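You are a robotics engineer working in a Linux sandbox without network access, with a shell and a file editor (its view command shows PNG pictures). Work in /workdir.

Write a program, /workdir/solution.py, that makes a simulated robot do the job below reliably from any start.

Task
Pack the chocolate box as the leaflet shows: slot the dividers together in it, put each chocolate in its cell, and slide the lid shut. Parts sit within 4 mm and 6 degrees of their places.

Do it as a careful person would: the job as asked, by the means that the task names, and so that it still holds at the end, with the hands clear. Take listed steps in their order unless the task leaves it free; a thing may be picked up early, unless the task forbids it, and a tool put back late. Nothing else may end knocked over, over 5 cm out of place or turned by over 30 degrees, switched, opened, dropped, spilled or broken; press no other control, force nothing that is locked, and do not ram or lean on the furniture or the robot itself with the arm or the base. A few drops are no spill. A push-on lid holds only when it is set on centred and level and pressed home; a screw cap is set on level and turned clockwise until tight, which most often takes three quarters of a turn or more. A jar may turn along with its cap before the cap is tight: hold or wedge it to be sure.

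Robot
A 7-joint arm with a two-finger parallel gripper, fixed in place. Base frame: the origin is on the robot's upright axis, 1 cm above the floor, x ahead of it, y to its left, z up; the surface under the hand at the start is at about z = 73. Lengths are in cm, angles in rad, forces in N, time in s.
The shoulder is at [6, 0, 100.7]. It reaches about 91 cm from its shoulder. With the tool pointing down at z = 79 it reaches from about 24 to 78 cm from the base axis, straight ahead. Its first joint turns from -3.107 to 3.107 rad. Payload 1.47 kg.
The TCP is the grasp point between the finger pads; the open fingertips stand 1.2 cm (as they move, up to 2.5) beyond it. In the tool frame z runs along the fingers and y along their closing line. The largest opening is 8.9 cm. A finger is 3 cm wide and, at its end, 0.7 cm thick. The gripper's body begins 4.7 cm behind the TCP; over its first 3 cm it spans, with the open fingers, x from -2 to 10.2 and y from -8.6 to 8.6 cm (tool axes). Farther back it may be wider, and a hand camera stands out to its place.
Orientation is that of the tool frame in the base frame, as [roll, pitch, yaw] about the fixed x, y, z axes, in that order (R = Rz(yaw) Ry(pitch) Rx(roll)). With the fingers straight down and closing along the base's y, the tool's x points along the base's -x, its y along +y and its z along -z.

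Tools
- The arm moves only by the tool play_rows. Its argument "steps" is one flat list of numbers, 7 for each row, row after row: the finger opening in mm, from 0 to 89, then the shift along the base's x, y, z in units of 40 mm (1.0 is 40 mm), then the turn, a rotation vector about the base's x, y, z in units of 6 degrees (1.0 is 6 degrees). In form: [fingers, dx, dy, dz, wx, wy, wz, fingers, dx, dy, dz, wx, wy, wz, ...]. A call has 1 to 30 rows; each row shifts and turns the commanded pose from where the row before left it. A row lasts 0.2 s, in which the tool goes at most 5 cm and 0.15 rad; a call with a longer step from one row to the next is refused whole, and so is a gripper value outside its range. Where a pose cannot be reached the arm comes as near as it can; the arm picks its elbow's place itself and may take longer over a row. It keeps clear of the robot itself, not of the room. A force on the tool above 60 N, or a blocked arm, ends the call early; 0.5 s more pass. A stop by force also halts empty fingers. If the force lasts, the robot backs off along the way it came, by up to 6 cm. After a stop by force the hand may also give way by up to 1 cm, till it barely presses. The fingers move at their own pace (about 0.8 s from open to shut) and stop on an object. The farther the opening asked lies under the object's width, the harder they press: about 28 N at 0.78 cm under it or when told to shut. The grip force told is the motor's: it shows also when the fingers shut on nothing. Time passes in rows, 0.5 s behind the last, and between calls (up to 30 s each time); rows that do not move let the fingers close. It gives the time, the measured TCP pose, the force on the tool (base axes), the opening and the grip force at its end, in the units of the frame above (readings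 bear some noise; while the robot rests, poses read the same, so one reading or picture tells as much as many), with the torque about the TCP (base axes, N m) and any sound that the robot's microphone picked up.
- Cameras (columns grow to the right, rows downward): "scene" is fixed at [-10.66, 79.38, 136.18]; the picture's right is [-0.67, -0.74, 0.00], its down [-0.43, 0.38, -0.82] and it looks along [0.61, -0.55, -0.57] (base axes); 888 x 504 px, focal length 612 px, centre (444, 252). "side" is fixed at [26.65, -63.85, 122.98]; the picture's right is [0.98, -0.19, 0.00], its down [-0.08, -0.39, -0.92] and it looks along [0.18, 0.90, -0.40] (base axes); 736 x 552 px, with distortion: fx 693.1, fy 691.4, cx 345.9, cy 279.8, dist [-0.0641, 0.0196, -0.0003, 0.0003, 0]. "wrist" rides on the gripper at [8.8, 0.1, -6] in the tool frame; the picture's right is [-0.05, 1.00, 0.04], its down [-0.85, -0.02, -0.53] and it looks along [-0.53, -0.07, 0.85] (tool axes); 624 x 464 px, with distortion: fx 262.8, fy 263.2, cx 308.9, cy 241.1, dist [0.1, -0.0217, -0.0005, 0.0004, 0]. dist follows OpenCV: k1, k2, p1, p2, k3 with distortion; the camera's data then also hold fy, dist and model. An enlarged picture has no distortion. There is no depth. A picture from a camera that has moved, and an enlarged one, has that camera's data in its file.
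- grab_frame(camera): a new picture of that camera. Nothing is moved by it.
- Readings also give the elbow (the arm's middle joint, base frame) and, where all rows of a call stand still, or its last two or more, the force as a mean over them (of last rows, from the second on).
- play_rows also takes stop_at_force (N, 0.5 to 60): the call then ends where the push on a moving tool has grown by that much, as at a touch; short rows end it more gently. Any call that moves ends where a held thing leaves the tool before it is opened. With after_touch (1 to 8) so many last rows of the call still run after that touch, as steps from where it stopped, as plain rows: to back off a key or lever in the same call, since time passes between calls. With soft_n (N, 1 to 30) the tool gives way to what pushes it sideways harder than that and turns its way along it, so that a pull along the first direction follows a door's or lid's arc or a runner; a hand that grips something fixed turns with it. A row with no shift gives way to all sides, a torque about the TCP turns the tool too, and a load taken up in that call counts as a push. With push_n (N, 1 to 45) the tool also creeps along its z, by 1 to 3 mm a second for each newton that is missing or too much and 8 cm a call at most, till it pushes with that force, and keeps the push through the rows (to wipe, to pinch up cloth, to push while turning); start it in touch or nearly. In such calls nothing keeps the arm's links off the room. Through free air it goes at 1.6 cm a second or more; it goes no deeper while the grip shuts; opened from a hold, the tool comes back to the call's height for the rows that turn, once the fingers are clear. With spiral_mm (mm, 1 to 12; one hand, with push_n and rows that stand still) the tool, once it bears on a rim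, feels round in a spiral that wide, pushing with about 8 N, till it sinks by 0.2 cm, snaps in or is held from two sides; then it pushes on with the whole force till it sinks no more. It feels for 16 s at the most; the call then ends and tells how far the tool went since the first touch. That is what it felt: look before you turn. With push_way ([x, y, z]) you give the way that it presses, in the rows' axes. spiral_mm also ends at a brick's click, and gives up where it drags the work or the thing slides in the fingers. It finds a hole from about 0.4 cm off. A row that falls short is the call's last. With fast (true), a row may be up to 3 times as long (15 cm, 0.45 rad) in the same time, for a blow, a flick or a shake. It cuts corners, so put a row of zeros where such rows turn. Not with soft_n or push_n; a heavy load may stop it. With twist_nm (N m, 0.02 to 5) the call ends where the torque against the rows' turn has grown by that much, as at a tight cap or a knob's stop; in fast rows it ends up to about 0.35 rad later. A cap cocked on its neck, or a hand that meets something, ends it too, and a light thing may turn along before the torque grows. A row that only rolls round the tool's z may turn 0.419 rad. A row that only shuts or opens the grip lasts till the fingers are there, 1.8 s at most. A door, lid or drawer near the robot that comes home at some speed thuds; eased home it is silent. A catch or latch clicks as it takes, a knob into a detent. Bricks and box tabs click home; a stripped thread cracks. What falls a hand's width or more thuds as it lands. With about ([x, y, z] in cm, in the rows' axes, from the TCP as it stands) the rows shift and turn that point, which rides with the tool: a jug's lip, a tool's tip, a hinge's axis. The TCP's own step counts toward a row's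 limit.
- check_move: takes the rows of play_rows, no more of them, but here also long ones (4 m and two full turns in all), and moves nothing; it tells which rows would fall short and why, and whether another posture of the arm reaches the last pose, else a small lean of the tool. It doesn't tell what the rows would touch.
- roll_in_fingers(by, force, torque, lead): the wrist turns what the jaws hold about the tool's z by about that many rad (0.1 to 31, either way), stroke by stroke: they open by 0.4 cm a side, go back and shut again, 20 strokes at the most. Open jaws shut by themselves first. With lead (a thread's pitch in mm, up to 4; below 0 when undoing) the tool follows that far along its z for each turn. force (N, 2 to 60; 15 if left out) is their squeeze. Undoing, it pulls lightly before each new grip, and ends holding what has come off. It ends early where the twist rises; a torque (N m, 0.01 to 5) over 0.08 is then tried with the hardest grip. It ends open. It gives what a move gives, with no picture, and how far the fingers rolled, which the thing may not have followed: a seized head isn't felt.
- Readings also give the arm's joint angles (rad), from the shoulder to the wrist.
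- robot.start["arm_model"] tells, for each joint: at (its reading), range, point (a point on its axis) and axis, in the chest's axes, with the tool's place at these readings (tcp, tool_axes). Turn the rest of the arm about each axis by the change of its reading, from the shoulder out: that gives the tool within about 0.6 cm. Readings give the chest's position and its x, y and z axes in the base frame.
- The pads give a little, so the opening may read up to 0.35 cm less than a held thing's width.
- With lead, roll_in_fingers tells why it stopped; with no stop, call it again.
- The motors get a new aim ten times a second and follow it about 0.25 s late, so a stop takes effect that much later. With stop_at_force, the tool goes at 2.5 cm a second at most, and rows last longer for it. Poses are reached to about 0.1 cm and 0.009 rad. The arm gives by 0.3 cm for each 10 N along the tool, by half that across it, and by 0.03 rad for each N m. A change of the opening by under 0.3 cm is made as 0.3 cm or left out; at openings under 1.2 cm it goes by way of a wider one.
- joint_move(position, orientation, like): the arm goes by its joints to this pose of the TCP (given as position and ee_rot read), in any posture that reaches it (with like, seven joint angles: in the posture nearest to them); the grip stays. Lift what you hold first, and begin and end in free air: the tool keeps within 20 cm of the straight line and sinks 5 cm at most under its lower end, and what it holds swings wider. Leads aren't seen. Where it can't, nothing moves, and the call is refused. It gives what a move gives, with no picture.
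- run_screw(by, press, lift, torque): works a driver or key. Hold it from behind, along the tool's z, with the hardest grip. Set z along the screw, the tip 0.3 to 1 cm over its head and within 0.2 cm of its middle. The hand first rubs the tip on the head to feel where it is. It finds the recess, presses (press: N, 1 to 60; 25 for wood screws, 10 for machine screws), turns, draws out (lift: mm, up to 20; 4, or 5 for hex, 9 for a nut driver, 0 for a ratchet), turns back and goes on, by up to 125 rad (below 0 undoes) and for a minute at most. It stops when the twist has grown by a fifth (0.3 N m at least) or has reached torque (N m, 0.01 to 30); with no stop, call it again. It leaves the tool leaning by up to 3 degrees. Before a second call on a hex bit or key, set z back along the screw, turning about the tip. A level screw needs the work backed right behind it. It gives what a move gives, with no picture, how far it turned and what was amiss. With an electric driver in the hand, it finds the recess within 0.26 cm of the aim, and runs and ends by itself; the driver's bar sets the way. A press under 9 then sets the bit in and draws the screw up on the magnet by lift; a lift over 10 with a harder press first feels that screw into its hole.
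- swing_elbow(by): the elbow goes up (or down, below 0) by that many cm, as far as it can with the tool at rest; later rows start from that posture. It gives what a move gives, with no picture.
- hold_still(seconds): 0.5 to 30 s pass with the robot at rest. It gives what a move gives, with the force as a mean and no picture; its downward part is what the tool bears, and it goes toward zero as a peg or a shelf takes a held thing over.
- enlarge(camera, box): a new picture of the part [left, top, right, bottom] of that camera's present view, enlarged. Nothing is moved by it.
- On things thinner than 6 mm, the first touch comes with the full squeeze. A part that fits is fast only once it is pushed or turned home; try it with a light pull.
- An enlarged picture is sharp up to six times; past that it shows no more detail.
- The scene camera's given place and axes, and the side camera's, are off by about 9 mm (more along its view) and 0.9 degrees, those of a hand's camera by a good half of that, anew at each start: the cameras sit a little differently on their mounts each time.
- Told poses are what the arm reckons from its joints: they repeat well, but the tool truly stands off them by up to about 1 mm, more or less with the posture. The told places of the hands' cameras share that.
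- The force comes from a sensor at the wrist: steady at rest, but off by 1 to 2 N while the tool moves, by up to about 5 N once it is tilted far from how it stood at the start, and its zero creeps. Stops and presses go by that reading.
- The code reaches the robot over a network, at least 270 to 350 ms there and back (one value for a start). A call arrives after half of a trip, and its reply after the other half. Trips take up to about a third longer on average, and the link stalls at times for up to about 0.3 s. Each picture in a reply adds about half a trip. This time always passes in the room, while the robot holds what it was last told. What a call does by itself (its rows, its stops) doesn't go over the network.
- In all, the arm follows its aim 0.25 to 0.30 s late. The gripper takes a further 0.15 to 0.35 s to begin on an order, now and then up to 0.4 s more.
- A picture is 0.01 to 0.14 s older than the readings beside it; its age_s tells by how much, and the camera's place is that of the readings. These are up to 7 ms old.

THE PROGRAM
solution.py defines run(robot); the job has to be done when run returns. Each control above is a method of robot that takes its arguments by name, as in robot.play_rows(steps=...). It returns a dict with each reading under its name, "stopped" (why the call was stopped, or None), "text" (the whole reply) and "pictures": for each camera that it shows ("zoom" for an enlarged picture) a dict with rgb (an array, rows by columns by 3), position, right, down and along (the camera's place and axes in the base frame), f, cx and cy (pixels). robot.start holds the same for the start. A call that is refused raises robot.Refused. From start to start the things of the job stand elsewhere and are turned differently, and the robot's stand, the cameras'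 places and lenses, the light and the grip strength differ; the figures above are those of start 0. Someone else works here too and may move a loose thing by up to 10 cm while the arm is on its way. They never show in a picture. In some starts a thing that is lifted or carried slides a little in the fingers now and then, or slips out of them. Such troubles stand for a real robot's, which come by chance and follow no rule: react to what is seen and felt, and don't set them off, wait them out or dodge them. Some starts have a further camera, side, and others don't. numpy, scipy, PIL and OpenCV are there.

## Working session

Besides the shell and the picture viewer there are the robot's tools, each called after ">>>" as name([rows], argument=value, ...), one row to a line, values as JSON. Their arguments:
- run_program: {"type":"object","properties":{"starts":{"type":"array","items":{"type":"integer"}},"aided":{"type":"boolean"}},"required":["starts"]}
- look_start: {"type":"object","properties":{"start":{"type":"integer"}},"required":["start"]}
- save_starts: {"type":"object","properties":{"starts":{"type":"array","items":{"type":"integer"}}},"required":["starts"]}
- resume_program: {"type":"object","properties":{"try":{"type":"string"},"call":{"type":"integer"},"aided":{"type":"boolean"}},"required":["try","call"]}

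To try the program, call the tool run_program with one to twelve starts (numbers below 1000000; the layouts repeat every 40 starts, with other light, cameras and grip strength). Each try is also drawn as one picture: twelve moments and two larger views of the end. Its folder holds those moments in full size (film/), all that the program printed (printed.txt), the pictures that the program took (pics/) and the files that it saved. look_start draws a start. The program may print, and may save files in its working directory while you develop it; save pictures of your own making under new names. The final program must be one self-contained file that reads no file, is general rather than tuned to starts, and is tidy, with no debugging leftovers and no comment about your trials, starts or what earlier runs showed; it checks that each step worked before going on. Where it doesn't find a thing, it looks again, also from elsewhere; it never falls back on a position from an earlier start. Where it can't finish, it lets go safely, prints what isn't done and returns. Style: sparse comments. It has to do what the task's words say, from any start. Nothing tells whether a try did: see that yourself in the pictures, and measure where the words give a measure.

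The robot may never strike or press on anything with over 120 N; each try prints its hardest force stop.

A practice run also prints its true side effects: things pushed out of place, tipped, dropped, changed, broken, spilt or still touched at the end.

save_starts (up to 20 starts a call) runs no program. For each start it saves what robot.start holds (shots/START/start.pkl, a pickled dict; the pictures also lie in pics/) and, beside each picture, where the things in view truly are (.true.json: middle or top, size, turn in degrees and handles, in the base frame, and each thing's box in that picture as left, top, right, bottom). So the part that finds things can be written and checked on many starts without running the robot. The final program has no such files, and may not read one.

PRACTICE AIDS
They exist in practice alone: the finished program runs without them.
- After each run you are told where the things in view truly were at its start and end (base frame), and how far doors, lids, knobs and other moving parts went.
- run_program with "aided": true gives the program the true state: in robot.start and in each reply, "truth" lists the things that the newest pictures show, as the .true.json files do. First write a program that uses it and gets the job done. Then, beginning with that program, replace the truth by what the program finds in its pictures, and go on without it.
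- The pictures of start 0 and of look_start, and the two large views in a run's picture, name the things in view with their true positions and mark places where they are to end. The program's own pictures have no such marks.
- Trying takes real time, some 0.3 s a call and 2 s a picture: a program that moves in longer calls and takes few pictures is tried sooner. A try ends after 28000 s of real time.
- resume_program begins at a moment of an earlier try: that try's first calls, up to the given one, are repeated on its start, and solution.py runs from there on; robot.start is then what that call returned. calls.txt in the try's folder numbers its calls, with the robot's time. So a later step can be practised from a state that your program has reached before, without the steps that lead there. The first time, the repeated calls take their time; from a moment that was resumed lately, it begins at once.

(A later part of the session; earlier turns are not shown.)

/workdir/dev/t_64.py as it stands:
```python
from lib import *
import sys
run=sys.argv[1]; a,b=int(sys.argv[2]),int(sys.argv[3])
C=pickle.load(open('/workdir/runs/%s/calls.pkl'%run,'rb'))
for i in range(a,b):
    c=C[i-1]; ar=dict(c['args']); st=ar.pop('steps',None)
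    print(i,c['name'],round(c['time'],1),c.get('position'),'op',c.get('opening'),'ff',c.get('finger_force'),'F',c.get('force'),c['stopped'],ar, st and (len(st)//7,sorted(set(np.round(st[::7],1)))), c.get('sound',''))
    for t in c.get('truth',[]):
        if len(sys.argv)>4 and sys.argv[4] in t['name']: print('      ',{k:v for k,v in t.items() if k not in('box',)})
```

View /workdir/runs/064_start95/film.png

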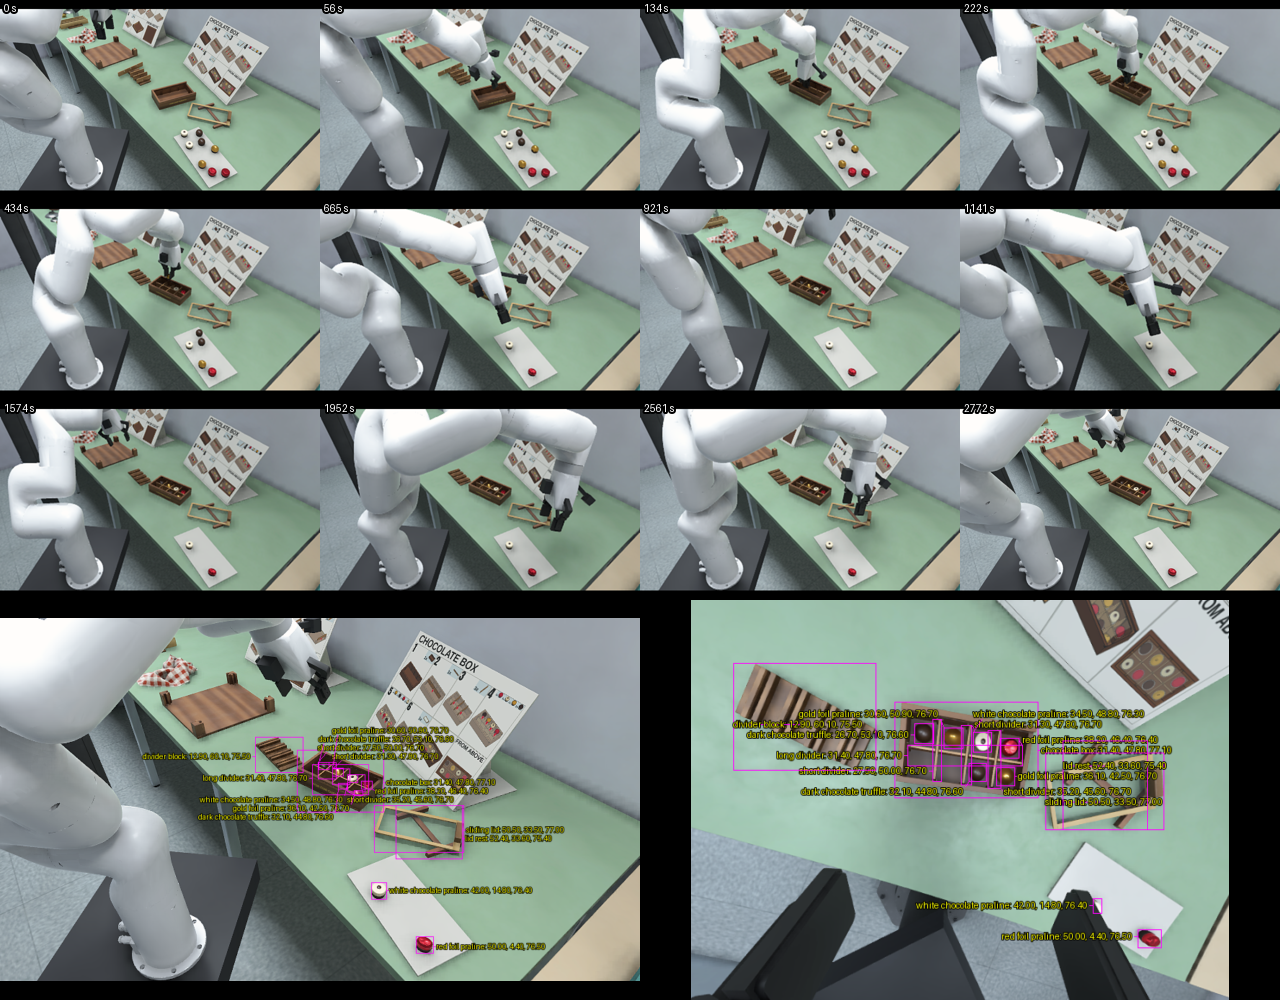

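```bash
cd /workdir/dev && sed -i "s/round(c\['time'\],1)/c.get('time')/" t_64.py && export OMP_NUM_THREADS=1 OPENBLAS_NUM_THREADS=1; python t_64.py 064_start95 337 346 | cut -c1-330; echo; python t_64.py 064_start95 184 240 | cut -c1-250; grep -E "Chocolate [0-9]" ../runs/064_start95/notes.txt | head -12
```

```text
337 play_rows 626.5 [50.01, 4.29, 83.6] op 3.48 ff 0.0 F [0.4, 0.4, -0.4] None {} (8, [35.1]) 
338 enlarge None None op None ff None F None None {'camera': 'wrist', 'box': [238, 191, 394, 307]} None 
339 play_rows 628.4 [49.94, 4.4, 83.6] op 3.48 ff 0.1 F [0.4, 0.4, -0.2] None {} (3, [35.1]) 
340 play_rows 631.0 [50.07, 4.36, 79.41] op 3.48 ff 0.1 F [0.4, 0.4, -0.2] None {'stop_at_force': 4.5} (9, [35.1]) 
341 play_rows 632.5 [50.09, 4.36, 79.43] op 2.36 ff 7.3 F [0.6, 0.4, 0.1] None {} (1, [22.5]) 
342 play_rows 634.3 [50.09, 4.35, 84.86] op 2.28 ff 0.0 F [0.1, 0.3, -0.2] stopped in row 6: the held thing left the tool; the commanded pose is now the measured one {} (7, [22.5]) 
343 play_rows 635.7 [50.09, 4.35, 84.87] op 3.48 ff 0.0 F [0.5, 0.4, -0.3] None {} (1, [35.1]) 
344 play_rows 636.9 [50.07, 4.36, 85.34] op 3.48 ff 0.0 F [0.4, 0.4, -0.3] None {} (2, [35.1]) 
345 play_rows 641.0 [23.58, 44.26, 88.1] op 3.48 ff 0.2 F [0.1, 0.1, -0.6] None {} (16, [35.1]) 

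184 play_rows 330.5 [54.93, 5.5, 83.64] op 3.48 ff 0.1 F [0.3, 0.1, -0.1] None {} (24, [35.1]) 
185 enlarge None None op None ff None F None None {'camera': 'wrist', 'box': [234, 171, 402, 296]} None 
186 play_rows 333.6 [54.78, 5.48, 79.25] op 3.48 ff 0.1 F [0.5, 0.3, -0.1] None {'stop_at_force': 4.5} (9, [35.1]) 
187 play_rows 335.1 [54.79, 5.47, 79.3] op 2.44 ff 8.4 F [0.6, 0.3, 0.3] None {} (1, [22.5]) 
188 play_rows 337.5 [54.83, 5.47, 85.34] op 2.4 ff 5.5 F [0.3, 0.1, -0.4] None {} (8, [22.5]) 
189 play_rows 344.4 [37.2, 46.21, 85.31] op 2.4 ff 5.7 F [0.4, 0.2, -0.5] None {} (30, [22.5]) 
190 grab_frame None None op None ff None F None None {'camera': 'wrist'} None 
191 play_rows 346.8 [37.4, 46.09, 82.92] op 2.4 ff 5.0 F [0.3, 0.2, -0.5] None {'stop_at_force': 4.5} (5, [22.5]) 
192 play_rows 348.3 [37.31, 46.21, 82.96] op 2.4 ff 5.1 F [0.2, 0.1, -0.2] None {} (3, [22.5]) 
193 play_rows 349.9 [37.36, 46.16, 81.07] op 2.4 ff 5.1 F [0.4, 0.1, -0.1] None {'stop_at_force': 4.5} (4, [22.5]) 
194 play_rows 351.1 [37.36, 46.16, 80.72] op 2.4 ff 5.6 F [0.2, 0.2, -0.1] None {'stop_at_force': 4.5} (2, [22.5]) 
195 play_rows 352.6 [37.37, 46.15, 80.74] op 3.04 ff 0.1 F [0.2, 0.3, -0.1] None {} (1, [30.6]) 
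196 play_rows 354.2 [37.34, 46.14, 85.37] op 3.04 ff 0.0 F [0.2, 0.2, -0.1] None {} (4, [30.6]) 
197 play_rows 357.2 [32.57, 40.78, 89.16] op 3.04 ff 0.1 F [0.2, -0.3, 0.5] None {} (11, [30.6]) 
198 enlarge None None op None ff None F None None {'camera': 'wrist', 'box': [185, 48, 538, 310]} None 
199 play_rows 361.1 [38.99, 15.98, 95.14] op 8.88 ff 0.2 F [0.1, 0.3, -0.7] None {} (12, [89.0]) 
200 swing_elbow 362.6 [39.03, 15.97, 95.19] op 8.88 ff 0.1 F [0.0, 0.3, -0.6] None {'by': 15} None 
201 enlarge None None op None ff None F None None {'camera': 'wrist', 'box': [70, 0, 505, 323]} None 
202 play_rows 365.8 [42.59, 4.86, 94.82] op 8.88 ff 0.1 F [0.0, 0.1, 0.1] None {} (9, [89.0]) 
203 swing_elbow 367.1 [42.58, 4.84, 94.82] op 8.88 ff 0.1 F [-0.1, -0.1, -0.1] None {'by': 15} None 
204 enlarge None None op None ff None F None None {'camera': 'wrist', 'box': [128, 0, 570, 328]} None 
205 play_rows 374.7 [39.83, 20.42, 83.62] op 3.52 ff 0.0 F [0.3, 0.1, -0.2] None {} (9, [35.1]) 
206 enlarge None None op None ff None F None None {'camera': 'wrist', 'box': [240, 193, 395, 308]} None 
207 play_rows 376.7 [39.84, 20.2, 83.62] op 3.52 ff 0.1 F [0.3, 0.2, 0.0] None {} (3, [35.1]) 
208 play_rows 378.1 [39.76, 20.34, 83.68] op 3.52 ff 0.0 F [0.3, 0.0, -0.3] None {} (3, [35.1]) 
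209 play_rows 379.5 [39.87, 20.25, 83.58] op 3.52 ff 0.1 F [0.3, -0.2, 0.0] None {} (3, [35.1]) 
210 play_rows 382.2 [39.79, 20.26, 79.32] op 3.52 ff 0.1 F [0.3, 0.1, -0.4] None {'stop_at_force': 4.5} (9, [35.1]) 
211 play_rows 383.8 [39.78, 20.27, 79.33] op 2.44 ff 7.0 F [0.2, 0.1, -0.3] None {} (1, [22.5]) 
212 play_rows 386.2 [39.8, 20.27, 85.36] op 2.36 ff 3.6 F [0.2, -0.1, -0.6] None {} (8, [22.5]) 
213 play_rows 389.7 [34.37, 48.55, 85.34] op 2.36 ff 3.2 F [0.4, -0.1, -0.6] None {} (13, [22.5]) 
214 grab_frame None None op None ff None F None None {'camera': 'wrist'} None 
215 play_rows 392.1 [34.39, 48.64, 82.9] op 2.36 ff 3.5 F [0.3, 0.0, -0.7] None {'stop_at_force': 4.5} (5, [22.5]) 
216 play_rows 393.8 [34.45, 48.68, 81.19] op 2.36 ff 3.2 F [0.3, -0.1, -0.3] None {'stop_at_force': 4.5} (4, [22.5]) 
217 play_rows 395.2 [34.35, 48.63, 81.07] op 2.36 ff 3.5 F [0.2, 0.1, -0.4] None {} (3, [22.5]) 
218 play_rows 396.4 [34.51, 48.65, 80.73] op 2.36 ff 3.1 F [0.2, 0.1, 0.0] None {'stop_at_force': 4.5} (2, [22.5]) 
219 play_rows 398.4 [34.49, 48.65, 80.74] op 3.04 ff 0.0 F [0.2, -0.1, 0.0] None {} (1, [30.6]) 
220 play_rows 400.0 [34.46, 48.73, 85.3] op 3.04 ff 0.1 F [0.4, 0.0, -0.3] None {} (4, [30.6]) 
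221 play_rows 402.0 [30.49, 42.04, 89.85] op 3.04 ff 0.0 F [0.1, 0.0, 0.0] None {} (6, [30.6]) 
222 enlarge None None op None ff None F None None {'camera': 'wrist', 'box': [156, 28, 516, 296]} None 
223 play_rows 405.8 [37.87, 16.95, 95.21] op 8.84 ff 0.1 F [0.0, 0.6, -0.8] None {} (11, [89.0]) 
224 swing_elbow 407.0 [37.87, 16.95, 95.21] op 8.84 ff 0.0 F [-0.1, 0.2, -0.7] None {'by': 15} None 
225 enlarge None None op None ff None F None None {'camera': 'wrist', 'box': [68, 0, 506, 325]} None 
226 play_rows 410.2 [41.86, 5.82, 94.9] op 8.84 ff 0.0 F [-0.2, -0.1, 0.0] None {} (9, [89.0]) 
227 swing_elbow 411.5 [41.84, 5.82, 94.93] op 8.84 ff 0.2 F [-0.1, 0.0, 0.0] None {'by': 15} None 
228 enlarge None None op None ff None F None None {'camera': 'wrist', 'box': [127, 0, 568, 328]} None 
229 play_rows 418.6 [51.48, 14.24, 83.61] op 3.52 ff 0.0 F [0.3, 0.2, -0.5] None {} (8, [35.1]) 
230 enlarge None None op None ff None F None None {'camera': 'wrist', 'box': [240, 190, 398, 307]} None 
231 play_rows 420.5 [51.69, 14.17, 83.62] op 3.52 ff 0.0 F [0.4, 0.2, -0.3] None {} (3, [35.1]) 
232 play_rows 422.0 [51.58, 14.14, 83.62] op 3.52 ff 0.1 F [0.4, 0.0, -0.2] None {} (3, [35.1]) 
233 play_rows 424.6 [51.62, 14.24, 79.23] op 3.52 ff 0.1 F [0.6, 0.2, -0.2] None {'stop_at_force': 4.5} (9, [35.1]) 
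234 play_rows 426.8 [51.59, 14.23, 79.21] op 2.52 ff 7.3 F [0.5, 0.3, -0.2] None {} (1, [22.5]) 
235 play_rows 429.2 [51.57, 14.23, 85.27] op 2.52 ff 7.0 F [0.5, 0.1, -0.5] None {} (8, [22.5]) 
236 play_rows 433.7 [30.6, 50.91, 85.32] op 2.52 ff 7.4 F [0.5, 0.1, -0.4] None {} (18, [22.5]) 
237 grab_frame None None op None ff None F None None {'camera': 'wrist'} None 
238 play_rows 436.1 [30.66, 50.94, 82.93] op 2.52 ff 7.2 F [0.5, 0.0, -0.4] None {'stop_at_force': 4.5} (5, [22.5]) 
239 play_rows 437.5 [30.51, 50.93, 82.82] op 2.52 ff 7.2 F [0.3, 0.0, -0.6] None {} (3, [22.5]) 
#198 Chocolate 1 (red) 1.00 True [-0.02 -0.07 0.000]
#222 Chocolate 2 (white) 0.71 True [0.13 0.13 0.000]
#247 Chocolate 3 (gold) 1.00 True [-0.002 0.02 0.000]
#267 Chocolate 4 (dark) 1.00 True [0.006 0.004 0.000]
#276 !! Chocolate 5 (gold): the fingers did not get hold of the part.
#280 Chocolate 5 (gold) 0.24 False [-0.61 -0.49 0.000]
#305 Chocolate 5 (gold) 1.00 True [0.09 0.06 0.000]
#330 Chocolate 6 (dark) 1.00 True [-0.12 0.09 0.000]
#342 !! Chocolate 7 (red): the part slipped out of the fingers.
#346 Chocolate 7 (red) 0.31 False [0.78 -0.32 0.000]
#498 !! Chocolate 7 (red): no red chocolate is to be seen.
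#500 Chocolate 7 (red) 0.36 False [0.75 -0.33 0.000]
```

```bash
cd /workdir && cat src/j_job.py src/b_arm.py
```

```text
# ---------------------------------------------------------------- the bench

def around(pose, half, margin, height=0.0):
    return pose(lattice((-half[0] - margin, half[0] + margin), (-half[1] - margin, half[1] + margin), (height,)))


class Bench:
    """What is known of the work place, and the handling that all steps share."""

    def __init__(self, robot):
        self.arm = Arm(robot)
        self.eyes = Eyes(self.arm)
        scene = self.eyes.camera("scene")
        self.middle = self.arm.bearing(scene.on_level([scene.centre], self.arm.table)[0])
        self.overview, self.box, self.scale, self.kinds, self.source = [], None, 0.96, None, None
        self.watching, self.station = [], None

    def survey(self, shift=0.0, radius=62):
        """Looks down on the table from three high places."""
        arm, views = self.arm, []
        arm.asked = WIDE
        arm.lift_elbow(3)
        bearings = self.middle + (shift + vec(-30, 0, 30)) * DEG
        for bearing in bearings[::1 if arm.bearing(arm.pose.p) < bearings[1] else -1]:
            spot = flat(arm.shoulder) + radius * toward(bearing) + arm.table * Z
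            with suppress(Trouble):
                views.append(self.eyes.look_from(ring(spot, 60), 50, off=22 * DEG))
        self.overview = views
        return views

    def surveys(self):
        """The overview at hand, then fresh ones from other places; the leaflet, once read, is left out."""
        for place in (None, (0, 62), (15, 48), (-35, 60), (35, 60)):
            views = self.survey(*place) if place else self.overview
            for view in views if self.kinds else ():
                frame, span = self.arm.leaflet
                view.hide(frame(lattice(*span.T[:2])))
            if views:
                yield views

    def read_leaflet(self):
        arm, eyes = self.arm, self.eyes

        def charts(view):
            readings = (read_chart(view, *guess) for guess in chart_guesses(view, arm.table, arm.shoulder))
            return filter(None, readings)

        fixed = [eyes.camera(name) for name in eyes.fixed]
        for view in itertools.chain(fixed, itertools.chain.from_iterable(self.surveys())):
            for pose, size, _ in charts(view):
                arm.leaflet = pose, size * SHEET_SPAN
                close = eyes.look_from(ring(pose.p, 20), 46, -0.45 * toward(arm.bearing(pose.p)), off=8 * DEG)
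                for pose, size, self.kinds in charts(close):
                    arm.leaflet = pose, size * SHEET_SPAN
                    return
        raise Trouble("the leaflet's chart cannot be read")

    def measure_box(self):
        """Finds the box, and by it the kit's scale, the table's height and the wrist camera's place."""
        arm, eyes = self.arm, self.eyes
        for overview in self.surveys():
            fits = [box_in([view], arm.table, view.on_level([view.centre], arm.table)[0], 36, self.scale, 2.0)
                    for view in overview]
            box, score = strongest(fits)
            if score < 0.45:
                continue
            box = level(flat(box.p) + arm.table * Z, box.yaw)
            corners, bearing = around(box, BOX_HALF, 2, 3), arm.bearing(box.p)
            views = [eyes.look_from(corners, distance, turn(Z * bearing) @ slant, bearing + yaw)
                     for distance, slant, yaw in ((36, 0 * Z, -1.2), (17, -0.45 * Y, -0.5), (16, 0.4 * X, 0),
                                                  (30, 0.45 * Y, 0.5), (20, 0 * Z, 1.3))]
            _, box, scale, score = strongest(calibrate(views + overview, pose, self.scale, 1.5)
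                                             for pose in (box, box.reversed()))
            note('calibration', score, scale * 19.6, box.p, box.yaw / DEG, _.p)
            if score > 0.6:
                correction, self.box, self.scale, _ = calibrate(views + overview, self.touched(box, scale), scale, 0.02)
                note('recalibration', _, self.scale * 19.6, self.box.p, correction.p)
                arm.table, eyes.correction["wrist"] = self.box.p[2], correction
                self.overview = [view.placed(view.pose @ correction) for view in overview]
                return
        raise Trouble("the box cannot be found")

    def touched(self, box, scale):
        """The box's pose with its height set right by a touch on its floor."""
        arm = self.arm
        poses = [box @ Pose(spot + fingertip(1.9) * Z, pointing_down(yaw)) for yaw in np.arange(4) * math.pi / 2
                 for spot in scale * lattice((-5, 0, 5), (0,), (BOX_FLOOR,))]
        with suppress(Trouble):
            pose = cheapest([(arm.effort(pose) + 0.1 * pose.gap(arm.pose)[1], pose) for pose in poses], "")
            self.hover(pose, 1.9)
            if not arm.feel(pose.moved(0.6 * Z)):
                free = arm.weigh()
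                arm.feel(pose.moved(-0.3 * Z), 25, 0.3)
                if arm.weigh() - free > 1.5:
                    note('touch', arm.pose.p - pose.p, arm.reply['force'][2] - free)
                    return box.moved((arm.pose.p - pose.p) * Z)
        return box

    def track_box(self, view, outline=BOX_RIM, enough=0.62):
        """Updates the box's place from a view; False if it is not where it was."""
        fits = [fit(outline, self.scale, self.box.moved(x * self.box.x), [view], (0.5, 0.5, 0.1, 0, 0, 0.04))
                for x in (0, -0.7, 0.7, -1.4, -2.1, -2.8)]
        box, score = strongest(fits) if strongest(fits)[1] > fits[0][1] + 0.12 else fits[0]
        note('box', score, box.p - self.box.p, level=2)
        if score > enough:
            self.box = box
        return score > enough

    def look_at_box(self, slant=0 * Z, distance=20, beyond=0.0):
        """A close view of the box, which is searched for if it has been moved."""
        for attempt in range(3):
            corners = around(self.box.moved(beyond / 2 * self.box.x), BOX_HALF + beyond / 2 * X, 1, 3)
            bearing = self.arm.bearing(self.box.p)
            yaw = bearing + (wrap(heading(self.box.y) - bearing, math.pi) if beyond else 0)
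            view = self.eyes.look_from(corners, distance, self.box.R @ slant, yaw, (22 if beyond else 18) * DEG)
            if self.track_box(view, BOX_SIDES, 0.7 - 0.1 * attempt) if beyond else self.track_box(view):
                return view
            wide = self.eyes.look_from(ring(self.box.p, 24), 36 + 6 * attempt)
            box, score = box_in([wide], self.arm.table, self.box.p, 14 + 6 * attempt, self.scale)
            note('box searched', score, box.p - self.box.p)
            if score > 0.5:
                self.box = box if box.x @ self.box.x > 0 else box.reversed()
        raise Trouble("the box has gone out of sight")

    def afar(self, name, beyond):
        return self.eyes.look(around(self.box.moved(beyond / 2 * self.box.x), BOX_HALF + beyond / 2 * X, 4, 4), name)

    def from_afar(self, beyond=0.0):
        """Views by those fixed cameras that see the box well enough to have their places corrected by it."""
        eyes, views, self.watching = self.eyes, [], []
        for name in eyes.fixed:
            view = self.afar(name, beyond)
            pose, score = aligned(view, self.box, self.scale)
            note('aligned', name, score, view.pose.inv()(pose.p), level=2)
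            if score > 0.65:
                eyes.correction[name] = eyes.correction[name] @ view.pose.inv() @ pose
                views.append(view.placed(pose))
                self.watching.append(name)
        return views

    def shoved(self):
        """How far the box has given way along its length, as long as a fixed camera sees its ends."""
        before, fits = self.box, [(self.box, 0)]
        for view in [self.afar(name, 10) for name in self.watching]:
            for back in np.arange(-3, 3.6, 0.35):
                box, score = fit(BOX_RIM, self.scale, before.moved(-back * before.x), [view], (0.5, 0.5, 0, 0, 0, 0.05))
                fits.append((box, min(score, 0.1 + support([(view, BOX_ENDS.at(box, self.scale))]))))
        box, score = strongest(fits)
        note('shoved', score, before.inv()(box.p), wrap(box.yaw - before.yaw) / DEG)
        if score > 0.55:
            self.box = box
        else:
            self.watching = []
        return max(0.0, (before.p - self.box.p) @ before.x)

    def in_box(self, points, margin=0.0):
        return (abs(self.box.inv()(points)) < BOX_HALF + margin)[..., :2].all(-1)

    def box_points(self):
        return BOX_RIM.at(self.box, self.scale).points

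    def hand_room(self, pose):
        """The distance of the hand's body from the box."""
        gaps = np.linalg.norm(pose(HAND[2:, :3]) - self.box_points()[:, None], axis=2)
        return (gaps - HAND[2:, 3]).min()

    def hover(self, pose, opening):
        """Brings the empty hand over a grip."""
        arm = self.arm
        arm.rise(CARRY)
        arm.asked = opening
        arm.travel(self.above(pose, HOVER))

    def carry_to_box(self, place, height=None):
        """Brings the hand over a pose given in the box's frame, and follows the box if it has been moved."""
        def view():
            pose = self.box @ place
            if norm(flat(pose.p - self.arm.pose.p)) > 1:
                self.arm.travel(self.above(pose, CARRY), 3.0)
            if height:
                self.arm.line(pose.moved(height * Z))
            return self.eyes.look()

        seen = view()
        if not self.track_box(seen):
            self.look_at_box()
            seen = view()
            self.track_box(seen)
        return seen

    def above(self, pose, height):
        return pose.moved((self.arm.table + height - pose.p[2]) * Z)

    def take(self, pose, width, closed=0.0, slack=0.35, short=0.3):
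        """Goes down from over the grip, shuts the fingers and checks what is between them."""
        arm, opening = self.arm, self.arm.asked
        arm.settle(self.above(pose, arm.pose.p[2] - arm.table), 0.07, 4)
        if arm.feel(pose, 4.5) and arm.pose.p[2] > pose.p[2] + short:
            raise Trouble("the fingers met something on the way down")
        self.source = arm.pose, opening
        arm.jaws(closed)
        note('took', arm.opening, width, arm.reply['finger_force'], arm.pose.p - pose.p, level=2)
        if abs(arm.opening - width) > slack or arm.reply["finger_force"] < 1.2:
            raise Trouble("the fingers did not get hold of the part")

    def drag(self, spots, shift, angle=0.0):
        """Draws and turns a flat part under the shut fingertips, set on one of the spots."""
        arm = self.arm
        yaws = arm.bearing(spots[0]) + np.arange(-2, 2) * 45 * DEG
        poses = [(lean + 0.2 * norm(spot - spots[0]), pose) for spot in spots for lean, pose in grips(spot, 0, yaws)]
        pose = cheapest([(cost + arm.effort(pose, self.above(pose, HOVER)) + 0.1 * abs(arm.posture(pose)[2]), pose)
                         for cost, pose in poses if finger_room(pose, 0, self.box_points()) > 0.1],
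                        "the part is out of reach")
        self.hover(pose, 0)
        arm.feel(pose.moved(-1.5 * Z), 3)
        goal = min((Pose(arm.pose.p + shift, turn(Z * by) @ arm.pose.R) for by in (angle, -angle)), key=arm.effort)
        arm.play(arm.steps(arm.pose, goal, 0.5), push_n=4, push_way=[0, 0, -1])
        note('dragged', shift, arm.reply['force'], arm.reply['stopped'])

    def let_go(self, opening):
        self.source, self.arm.load = None, NO_LOAD
        with suppress(Slipped):
            self.arm.jaws(opening)

    def put_back(self):
        """Returns what the fingers hold to where it came from and lifts the hand."""
        arm = self.arm
        if self.source:
            pose, opening = self.source
            try:
                if arm.pose.gap(pose)[0] > 0.5:
                    arm.rise(CARRY, 1.0)
                    arm.travel(self.above(pose, CARRY), 2.5)
                    arm.settle(self.above(pose, HOVER))
                    arm.feel(pose)
            except Trouble as trouble:
                print(f"While putting a part back: {trouble}.")
            self.let_go(opening)
        arm.rise(CARRY)


# ---------------------------------------------------------------- the arm

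WIDE, HOVER, CARRY = 8.9, 8.8, 10.5
HAND = np.array([(0, 4, 0, 2.2), (0, -4, 0, 2.2), (0, 5.5, -5.5, 3.2), (0, -5.5, -5.5, 3.2),
                 (0, 0, -11, 6.5), (0, 0, -18, 5.5), (0, 0, -26, 7), (10, 0, -7, 3), (-6, 0, -12, 3)])
NO_LOAD = np.zeros((0, 3))


def fingertip(opening):
    """How far the fingertips stand beyond the TCP."""
    return math.sqrt(5.47 ** 2 - ((opening - 1.9) / 2) ** 2) - 2.97


def finger_room(pose, opening, points):
    """How far the points stay from the fingers."""
    x, y, z = np.moveaxis(pose.inv()(points), -1, 0)
    x, y, z = abs(x), abs(y) - opening / 2, z - fingertip(opening)
    plate = np.max([x - 1.5, y - 0.7, z], 0)
    backing = np.max([x - 0.85, y - 1.35 + np.minimum(z + 3.3, 0), z + 0.75], 0)
    return np.minimum(plate, backing).min(-1)


def grips(tip, width, yaws=(0, math.pi)):
    """Tool poses that put the fingertips at this point of a part, each with the cost of its lean."""
    for yaw, lean in itertools.product(yaws, range(-35, 36, 5)):
        R = pointing_down(yaw) @ turn(Y * lean * DEG)
        yield abs(lean) / 10, Pose(tip - R[:, 2] * fingertip(width), R)


def skewed(pose, degrees):
    """The pose leant across the closing line; a light part follows the pads as it is lifted."""
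    return pose @ Pose(2 * Z, turn(X * degrees * DEG)) @ Pose(-2 * Z)


class Slipped(Trouble):
    """The held thing left the fingers."""


class Unreached(Trouble):
    """The arm found no way to a pose."""


class Arm:
    def __init__(self, robot):
        self.robot = robot
        self.update(robot.start)
        self.shoulder = np.add(robot.start["chest position"], robot.start["arm_model"]["point"][1])
        self.asked = WIDE
        self.table = 74.0
        self.leaflet, self.load = None, NO_LOAD

    def ask(self, control, **arguments):
        try:
            self.update(getattr(self.robot, control)(**arguments))
        except self.robot.Refused as refusal:
            raise Unreached(f"the arm refused a move ({refusal})") from None

    def update(self, reply):
        self.reply, self.opening = reply, reply["opening"]
        self.pose = Pose(reply["position"], Rotation.from_euler("xyz", reply["ee_rot"]).as_matrix())

    def bearing(self, point):
        return heading(point - self.shoulder)

    def radius(self, point):
        return norm(flat(point - self.shoulder))

    def posture(self, pose):
        """With the elbow up: the wrist's distance from the shoulder, its bend and its roll."""
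        flange = pose.p - 24.7 * pose.z - self.shoulder
        forearm = flat(flange)
        for _ in range(3):
            side = unit(forearm - pose.z * (forearm @ pose.z))
            wrist = flange - 7.6 * side
            stretch = norm(wrist)
            fold = math.acos(min(1.0, (stretch ** 2 + 35.1 ** 2 - 29.8 ** 2) / (2 * 35.1 * stretch)))
            pitch = math.asin(wrist[2] / stretch) - fold - 0.222
            forearm = math.cos(pitch) * unit(flat(wrist)) + math.sin(pitch) * Z
        bend = math.asin(pose.z @ np.cross(unit(np.cross(Z, wrist)), forearm) * 0.999)
        return stretch, bend, math.atan2(side @ pose.y, side @ pose.x)

    def room(self, pose):
        """The hand's distance from the leaflet."""
        if self.leaflet is None:
            return 99.0
        frame, span = self.leaflet
        balls = np.vstack([HAND, np.pad(self.load, ((0, 0), (0, 1)))])
        centres = (pose(balls[:, :3]) - frame.p) @ frame.R
        return (np.linalg.norm(centres - np.clip(centres, *span), axis=1) - balls[:, 3]).min()

    def effort(self, *poses):
        """Zero for easy poses, growing for awkward ones, infinite for impossible ones."""
        total = 0.0
        for pose in poses:
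            stretch, bend, roll = self.posture(pose)
            room, lowest = self.room(pose), (pose(HAND[2:, :3])[:, 2] - HAND[2:, 3]).min()
            if not (19 < stretch < 64 and self.radius(pose.p) > 26 and bend > 0.25
                    and abs(roll) < 2.75 and room > -1 and lowest > self.table + 3):
                return math.inf
            total += (max(0, stretch - 60) / 4 + max(0, 24 - stretch) / 5 + 3 * max(0, 0.5 - bend)
                      + max(0, abs(roll) - 2.2) + max(0, 3 - room) ** 2)
        return total

    def play(self, poses, **options):
        """Runs through the poses and tells whether something stopped the arm."""
        for first in range(0, len(poses), 30):
            rows, before = [], self.pose
            for pose in poses[first:first + 30]:
                rows += [10 * self.asked, *(pose.p - before.p) / 4,
                         *turn_of(pose.R @ before.R.T) / (6 * DEG)]
                before = pose
            self.ask("play_rows", steps=[float(v) for v in rows], **options)
            if "left the tool" in (self.reply["stopped"] or ""):
                raise Slipped("the part slipped out of the fingers")
            if self.reply["stopped"] or self.pose.gap(before)[0] > 0.9 or self.pose.gap(before)[1] > 0.03:
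                return True
        return False

    def steps(self, start, goal, pace):
        distance, angle = start.gap(goal)
        count = max(1, math.ceil(max(distance / pace, angle / min(0.11, 0.06 * pace))))
        return [start.blend(goal, (i + 1) / count) for i in range(count)]

    def line(self, goal, pace=2.0):
        if self.play(self.steps(self.pose, goal, pace) + [goal]):
            raise Trouble("the arm was held up")

    def feel(self, goal, force=5.0, pace=0.5):
        """Moves slowly and tells whether it touched something on the way."""
        return self.play(self.steps(self.pose, goal, pace), stop_at_force=force)

    def settle(self, goal, tolerance=0.05, lever=8.0):
        """Small corrections fall in the motors' dead band, so each goes by a short detour."""
        for _ in range(6):
            shift, angle = goal.p - self.pose.p, goal.gap(self.pose)[1]
            if norm(shift * (1, 1, 0.6)) < tolerance and angle * lever < tolerance:
                return
            detour = goal.nudged(vec(0, 0, 0, 0, 0, 0.02)).moved(0.4 * Z)
            self.play(self.steps(self.pose, detour, 2.0) + [goal, goal])
            tolerance *= 1.1

    def weigh(self):
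        """The upward force on the resting tool."""
        self.ask("hold_still", seconds=0.8)
        return self.reply["force"][2]

    def jaws(self, opening):
        self.asked = min(max(opening, 0.0), WIDE)
        self.play([self.pose])

    def raised(self, pose, height):
        """The pose lifted to this height over the table, and drawn in if the reach ends."""
        goal = pose.moved(max(0.0, self.table + height - pose.p[2]) * Z)
        while self.posture(goal)[0] > max(64.4, self.posture(pose)[0]):
            goal = goal.moved(-0.1 * toward(self.bearing(goal.p)))
        return goal

    def rise(self, height, pace=2.0):
        goal = self.raised(self.pose, height)
        if goal.gap(self.pose)[0] > 0.2:
            self.line(goal, pace)

    def route(self, goal, inward, upward, pace):
        """Poses to the goal by a bowed path, along which the wrist never turns through its stop."""
        def angles(pose):
            lean = turn_between(-Z, pose.z)
            own = turn(-Z * self.bearing(pose.p))
            return np.r_[own @ lean, heading(own @ turn(-lean) @ pose.x)]

        def at(share):
            p = self.pose.p + share * (goal.p - self.pose.p)
            bearing = self.bearing(p)
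            bow = min(1.0, 2 * math.sin(math.pi * share))
            p = p + bow * (upward * Z - min(inward, self.radius(p) - 34) * toward(bearing))
            mixed = first + share * (last - first)
            return Pose(p, turn(Z * bearing) @ turn(mixed[:3]) @ pointing_down(mixed[3]))

        first, last = angles(self.pose), angles(goal)
        shares = np.linspace(0, 1, 61)
        fine = [at(share) for share in shares]
        rows = np.cumsum([0] + [max(np.divide(a.gap(b), (pace, 0.03 * pace))) + 1e-9
                                for a, b in zip(fine, fine[1:])])
        count = math.ceil(rows[-1]) + 2
        speeds = np.minimum(1, np.minimum(np.arange(1, count + 1), np.arange(count, 0, -1)) / 2.5)
        return [at(share) for share in np.interp(np.cumsum(speeds) / speeds.sum(), rows / rows[-1], shares)]

    def travel(self, goal, pace=3.7):
        needed = min(2.0, self.room(self.pose), self.room(goal)) - 0.3
        for inward, upward in ((0, 0), (4, 0), (9, 0), (15, 4), (24, 8)):
            path = self.route(goal, inward, upward, pace)
            if all(self.room(pose) > needed and self.posture(pose)[0] < 64.5 for pose in path):
                break
        if self.play(path + [goal]) or self.shoulder_flipped() and self.reply["finger_force"] < 1:
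            if self.reply["stopped"]:
                raise Trouble("the arm met something on its way")
            self.unwind(goal)
        self.lift_elbow(6)

    def shoulder_flipped(self):
        return abs(self.reply["joint angles"][2]) > 1.9

    def unwind(self, goal):
        """Goes to the goal by the joints, well above the table, ending with the elbow up."""
        note('!! unwind', self.reply['joint angles'])
        near = flat(self.shoulder) + 46 * toward(self.bearing(self.pose.p)) + (self.table + 22) * Z
        for pose in (self.raised(self.pose, CARRY + 2), Pose(near, self.pose.R)):
            self.play(self.steps(self.pose, pose, 2.0))
        for pose in (self.pose, self.raised(goal, CARRY + 7)):
            with suppress(Unreached):
                self.ask("joint_move", position=pose.p.tolist(),
                         orientation=Rotation.from_matrix(pose.R).as_euler("xyz").tolist(),
                         like=[self.bearing(pose.p), 0.3, 0, 1.6, 0, 1.2, -self.posture(pose)[2]])
            note('joints', self.reply['joint angles'])
        if self.play(self.route(goal, 0, 0, 2.5) + [goal]):
            raise Unreached("the arm was held up")

    def lift_elbow(self, allowed):
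        """Brings the elbow back up once it hangs this far to one side."""
        across = unit(np.cross(Z, self.pose.p - 24.7 * self.pose.z - self.shoulder))
        if abs(across @ (self.reply["elbow"] - self.shoulder)) > allowed:
            with suppress(Trouble):
                self.ask("swing_elbow", by=15)
```

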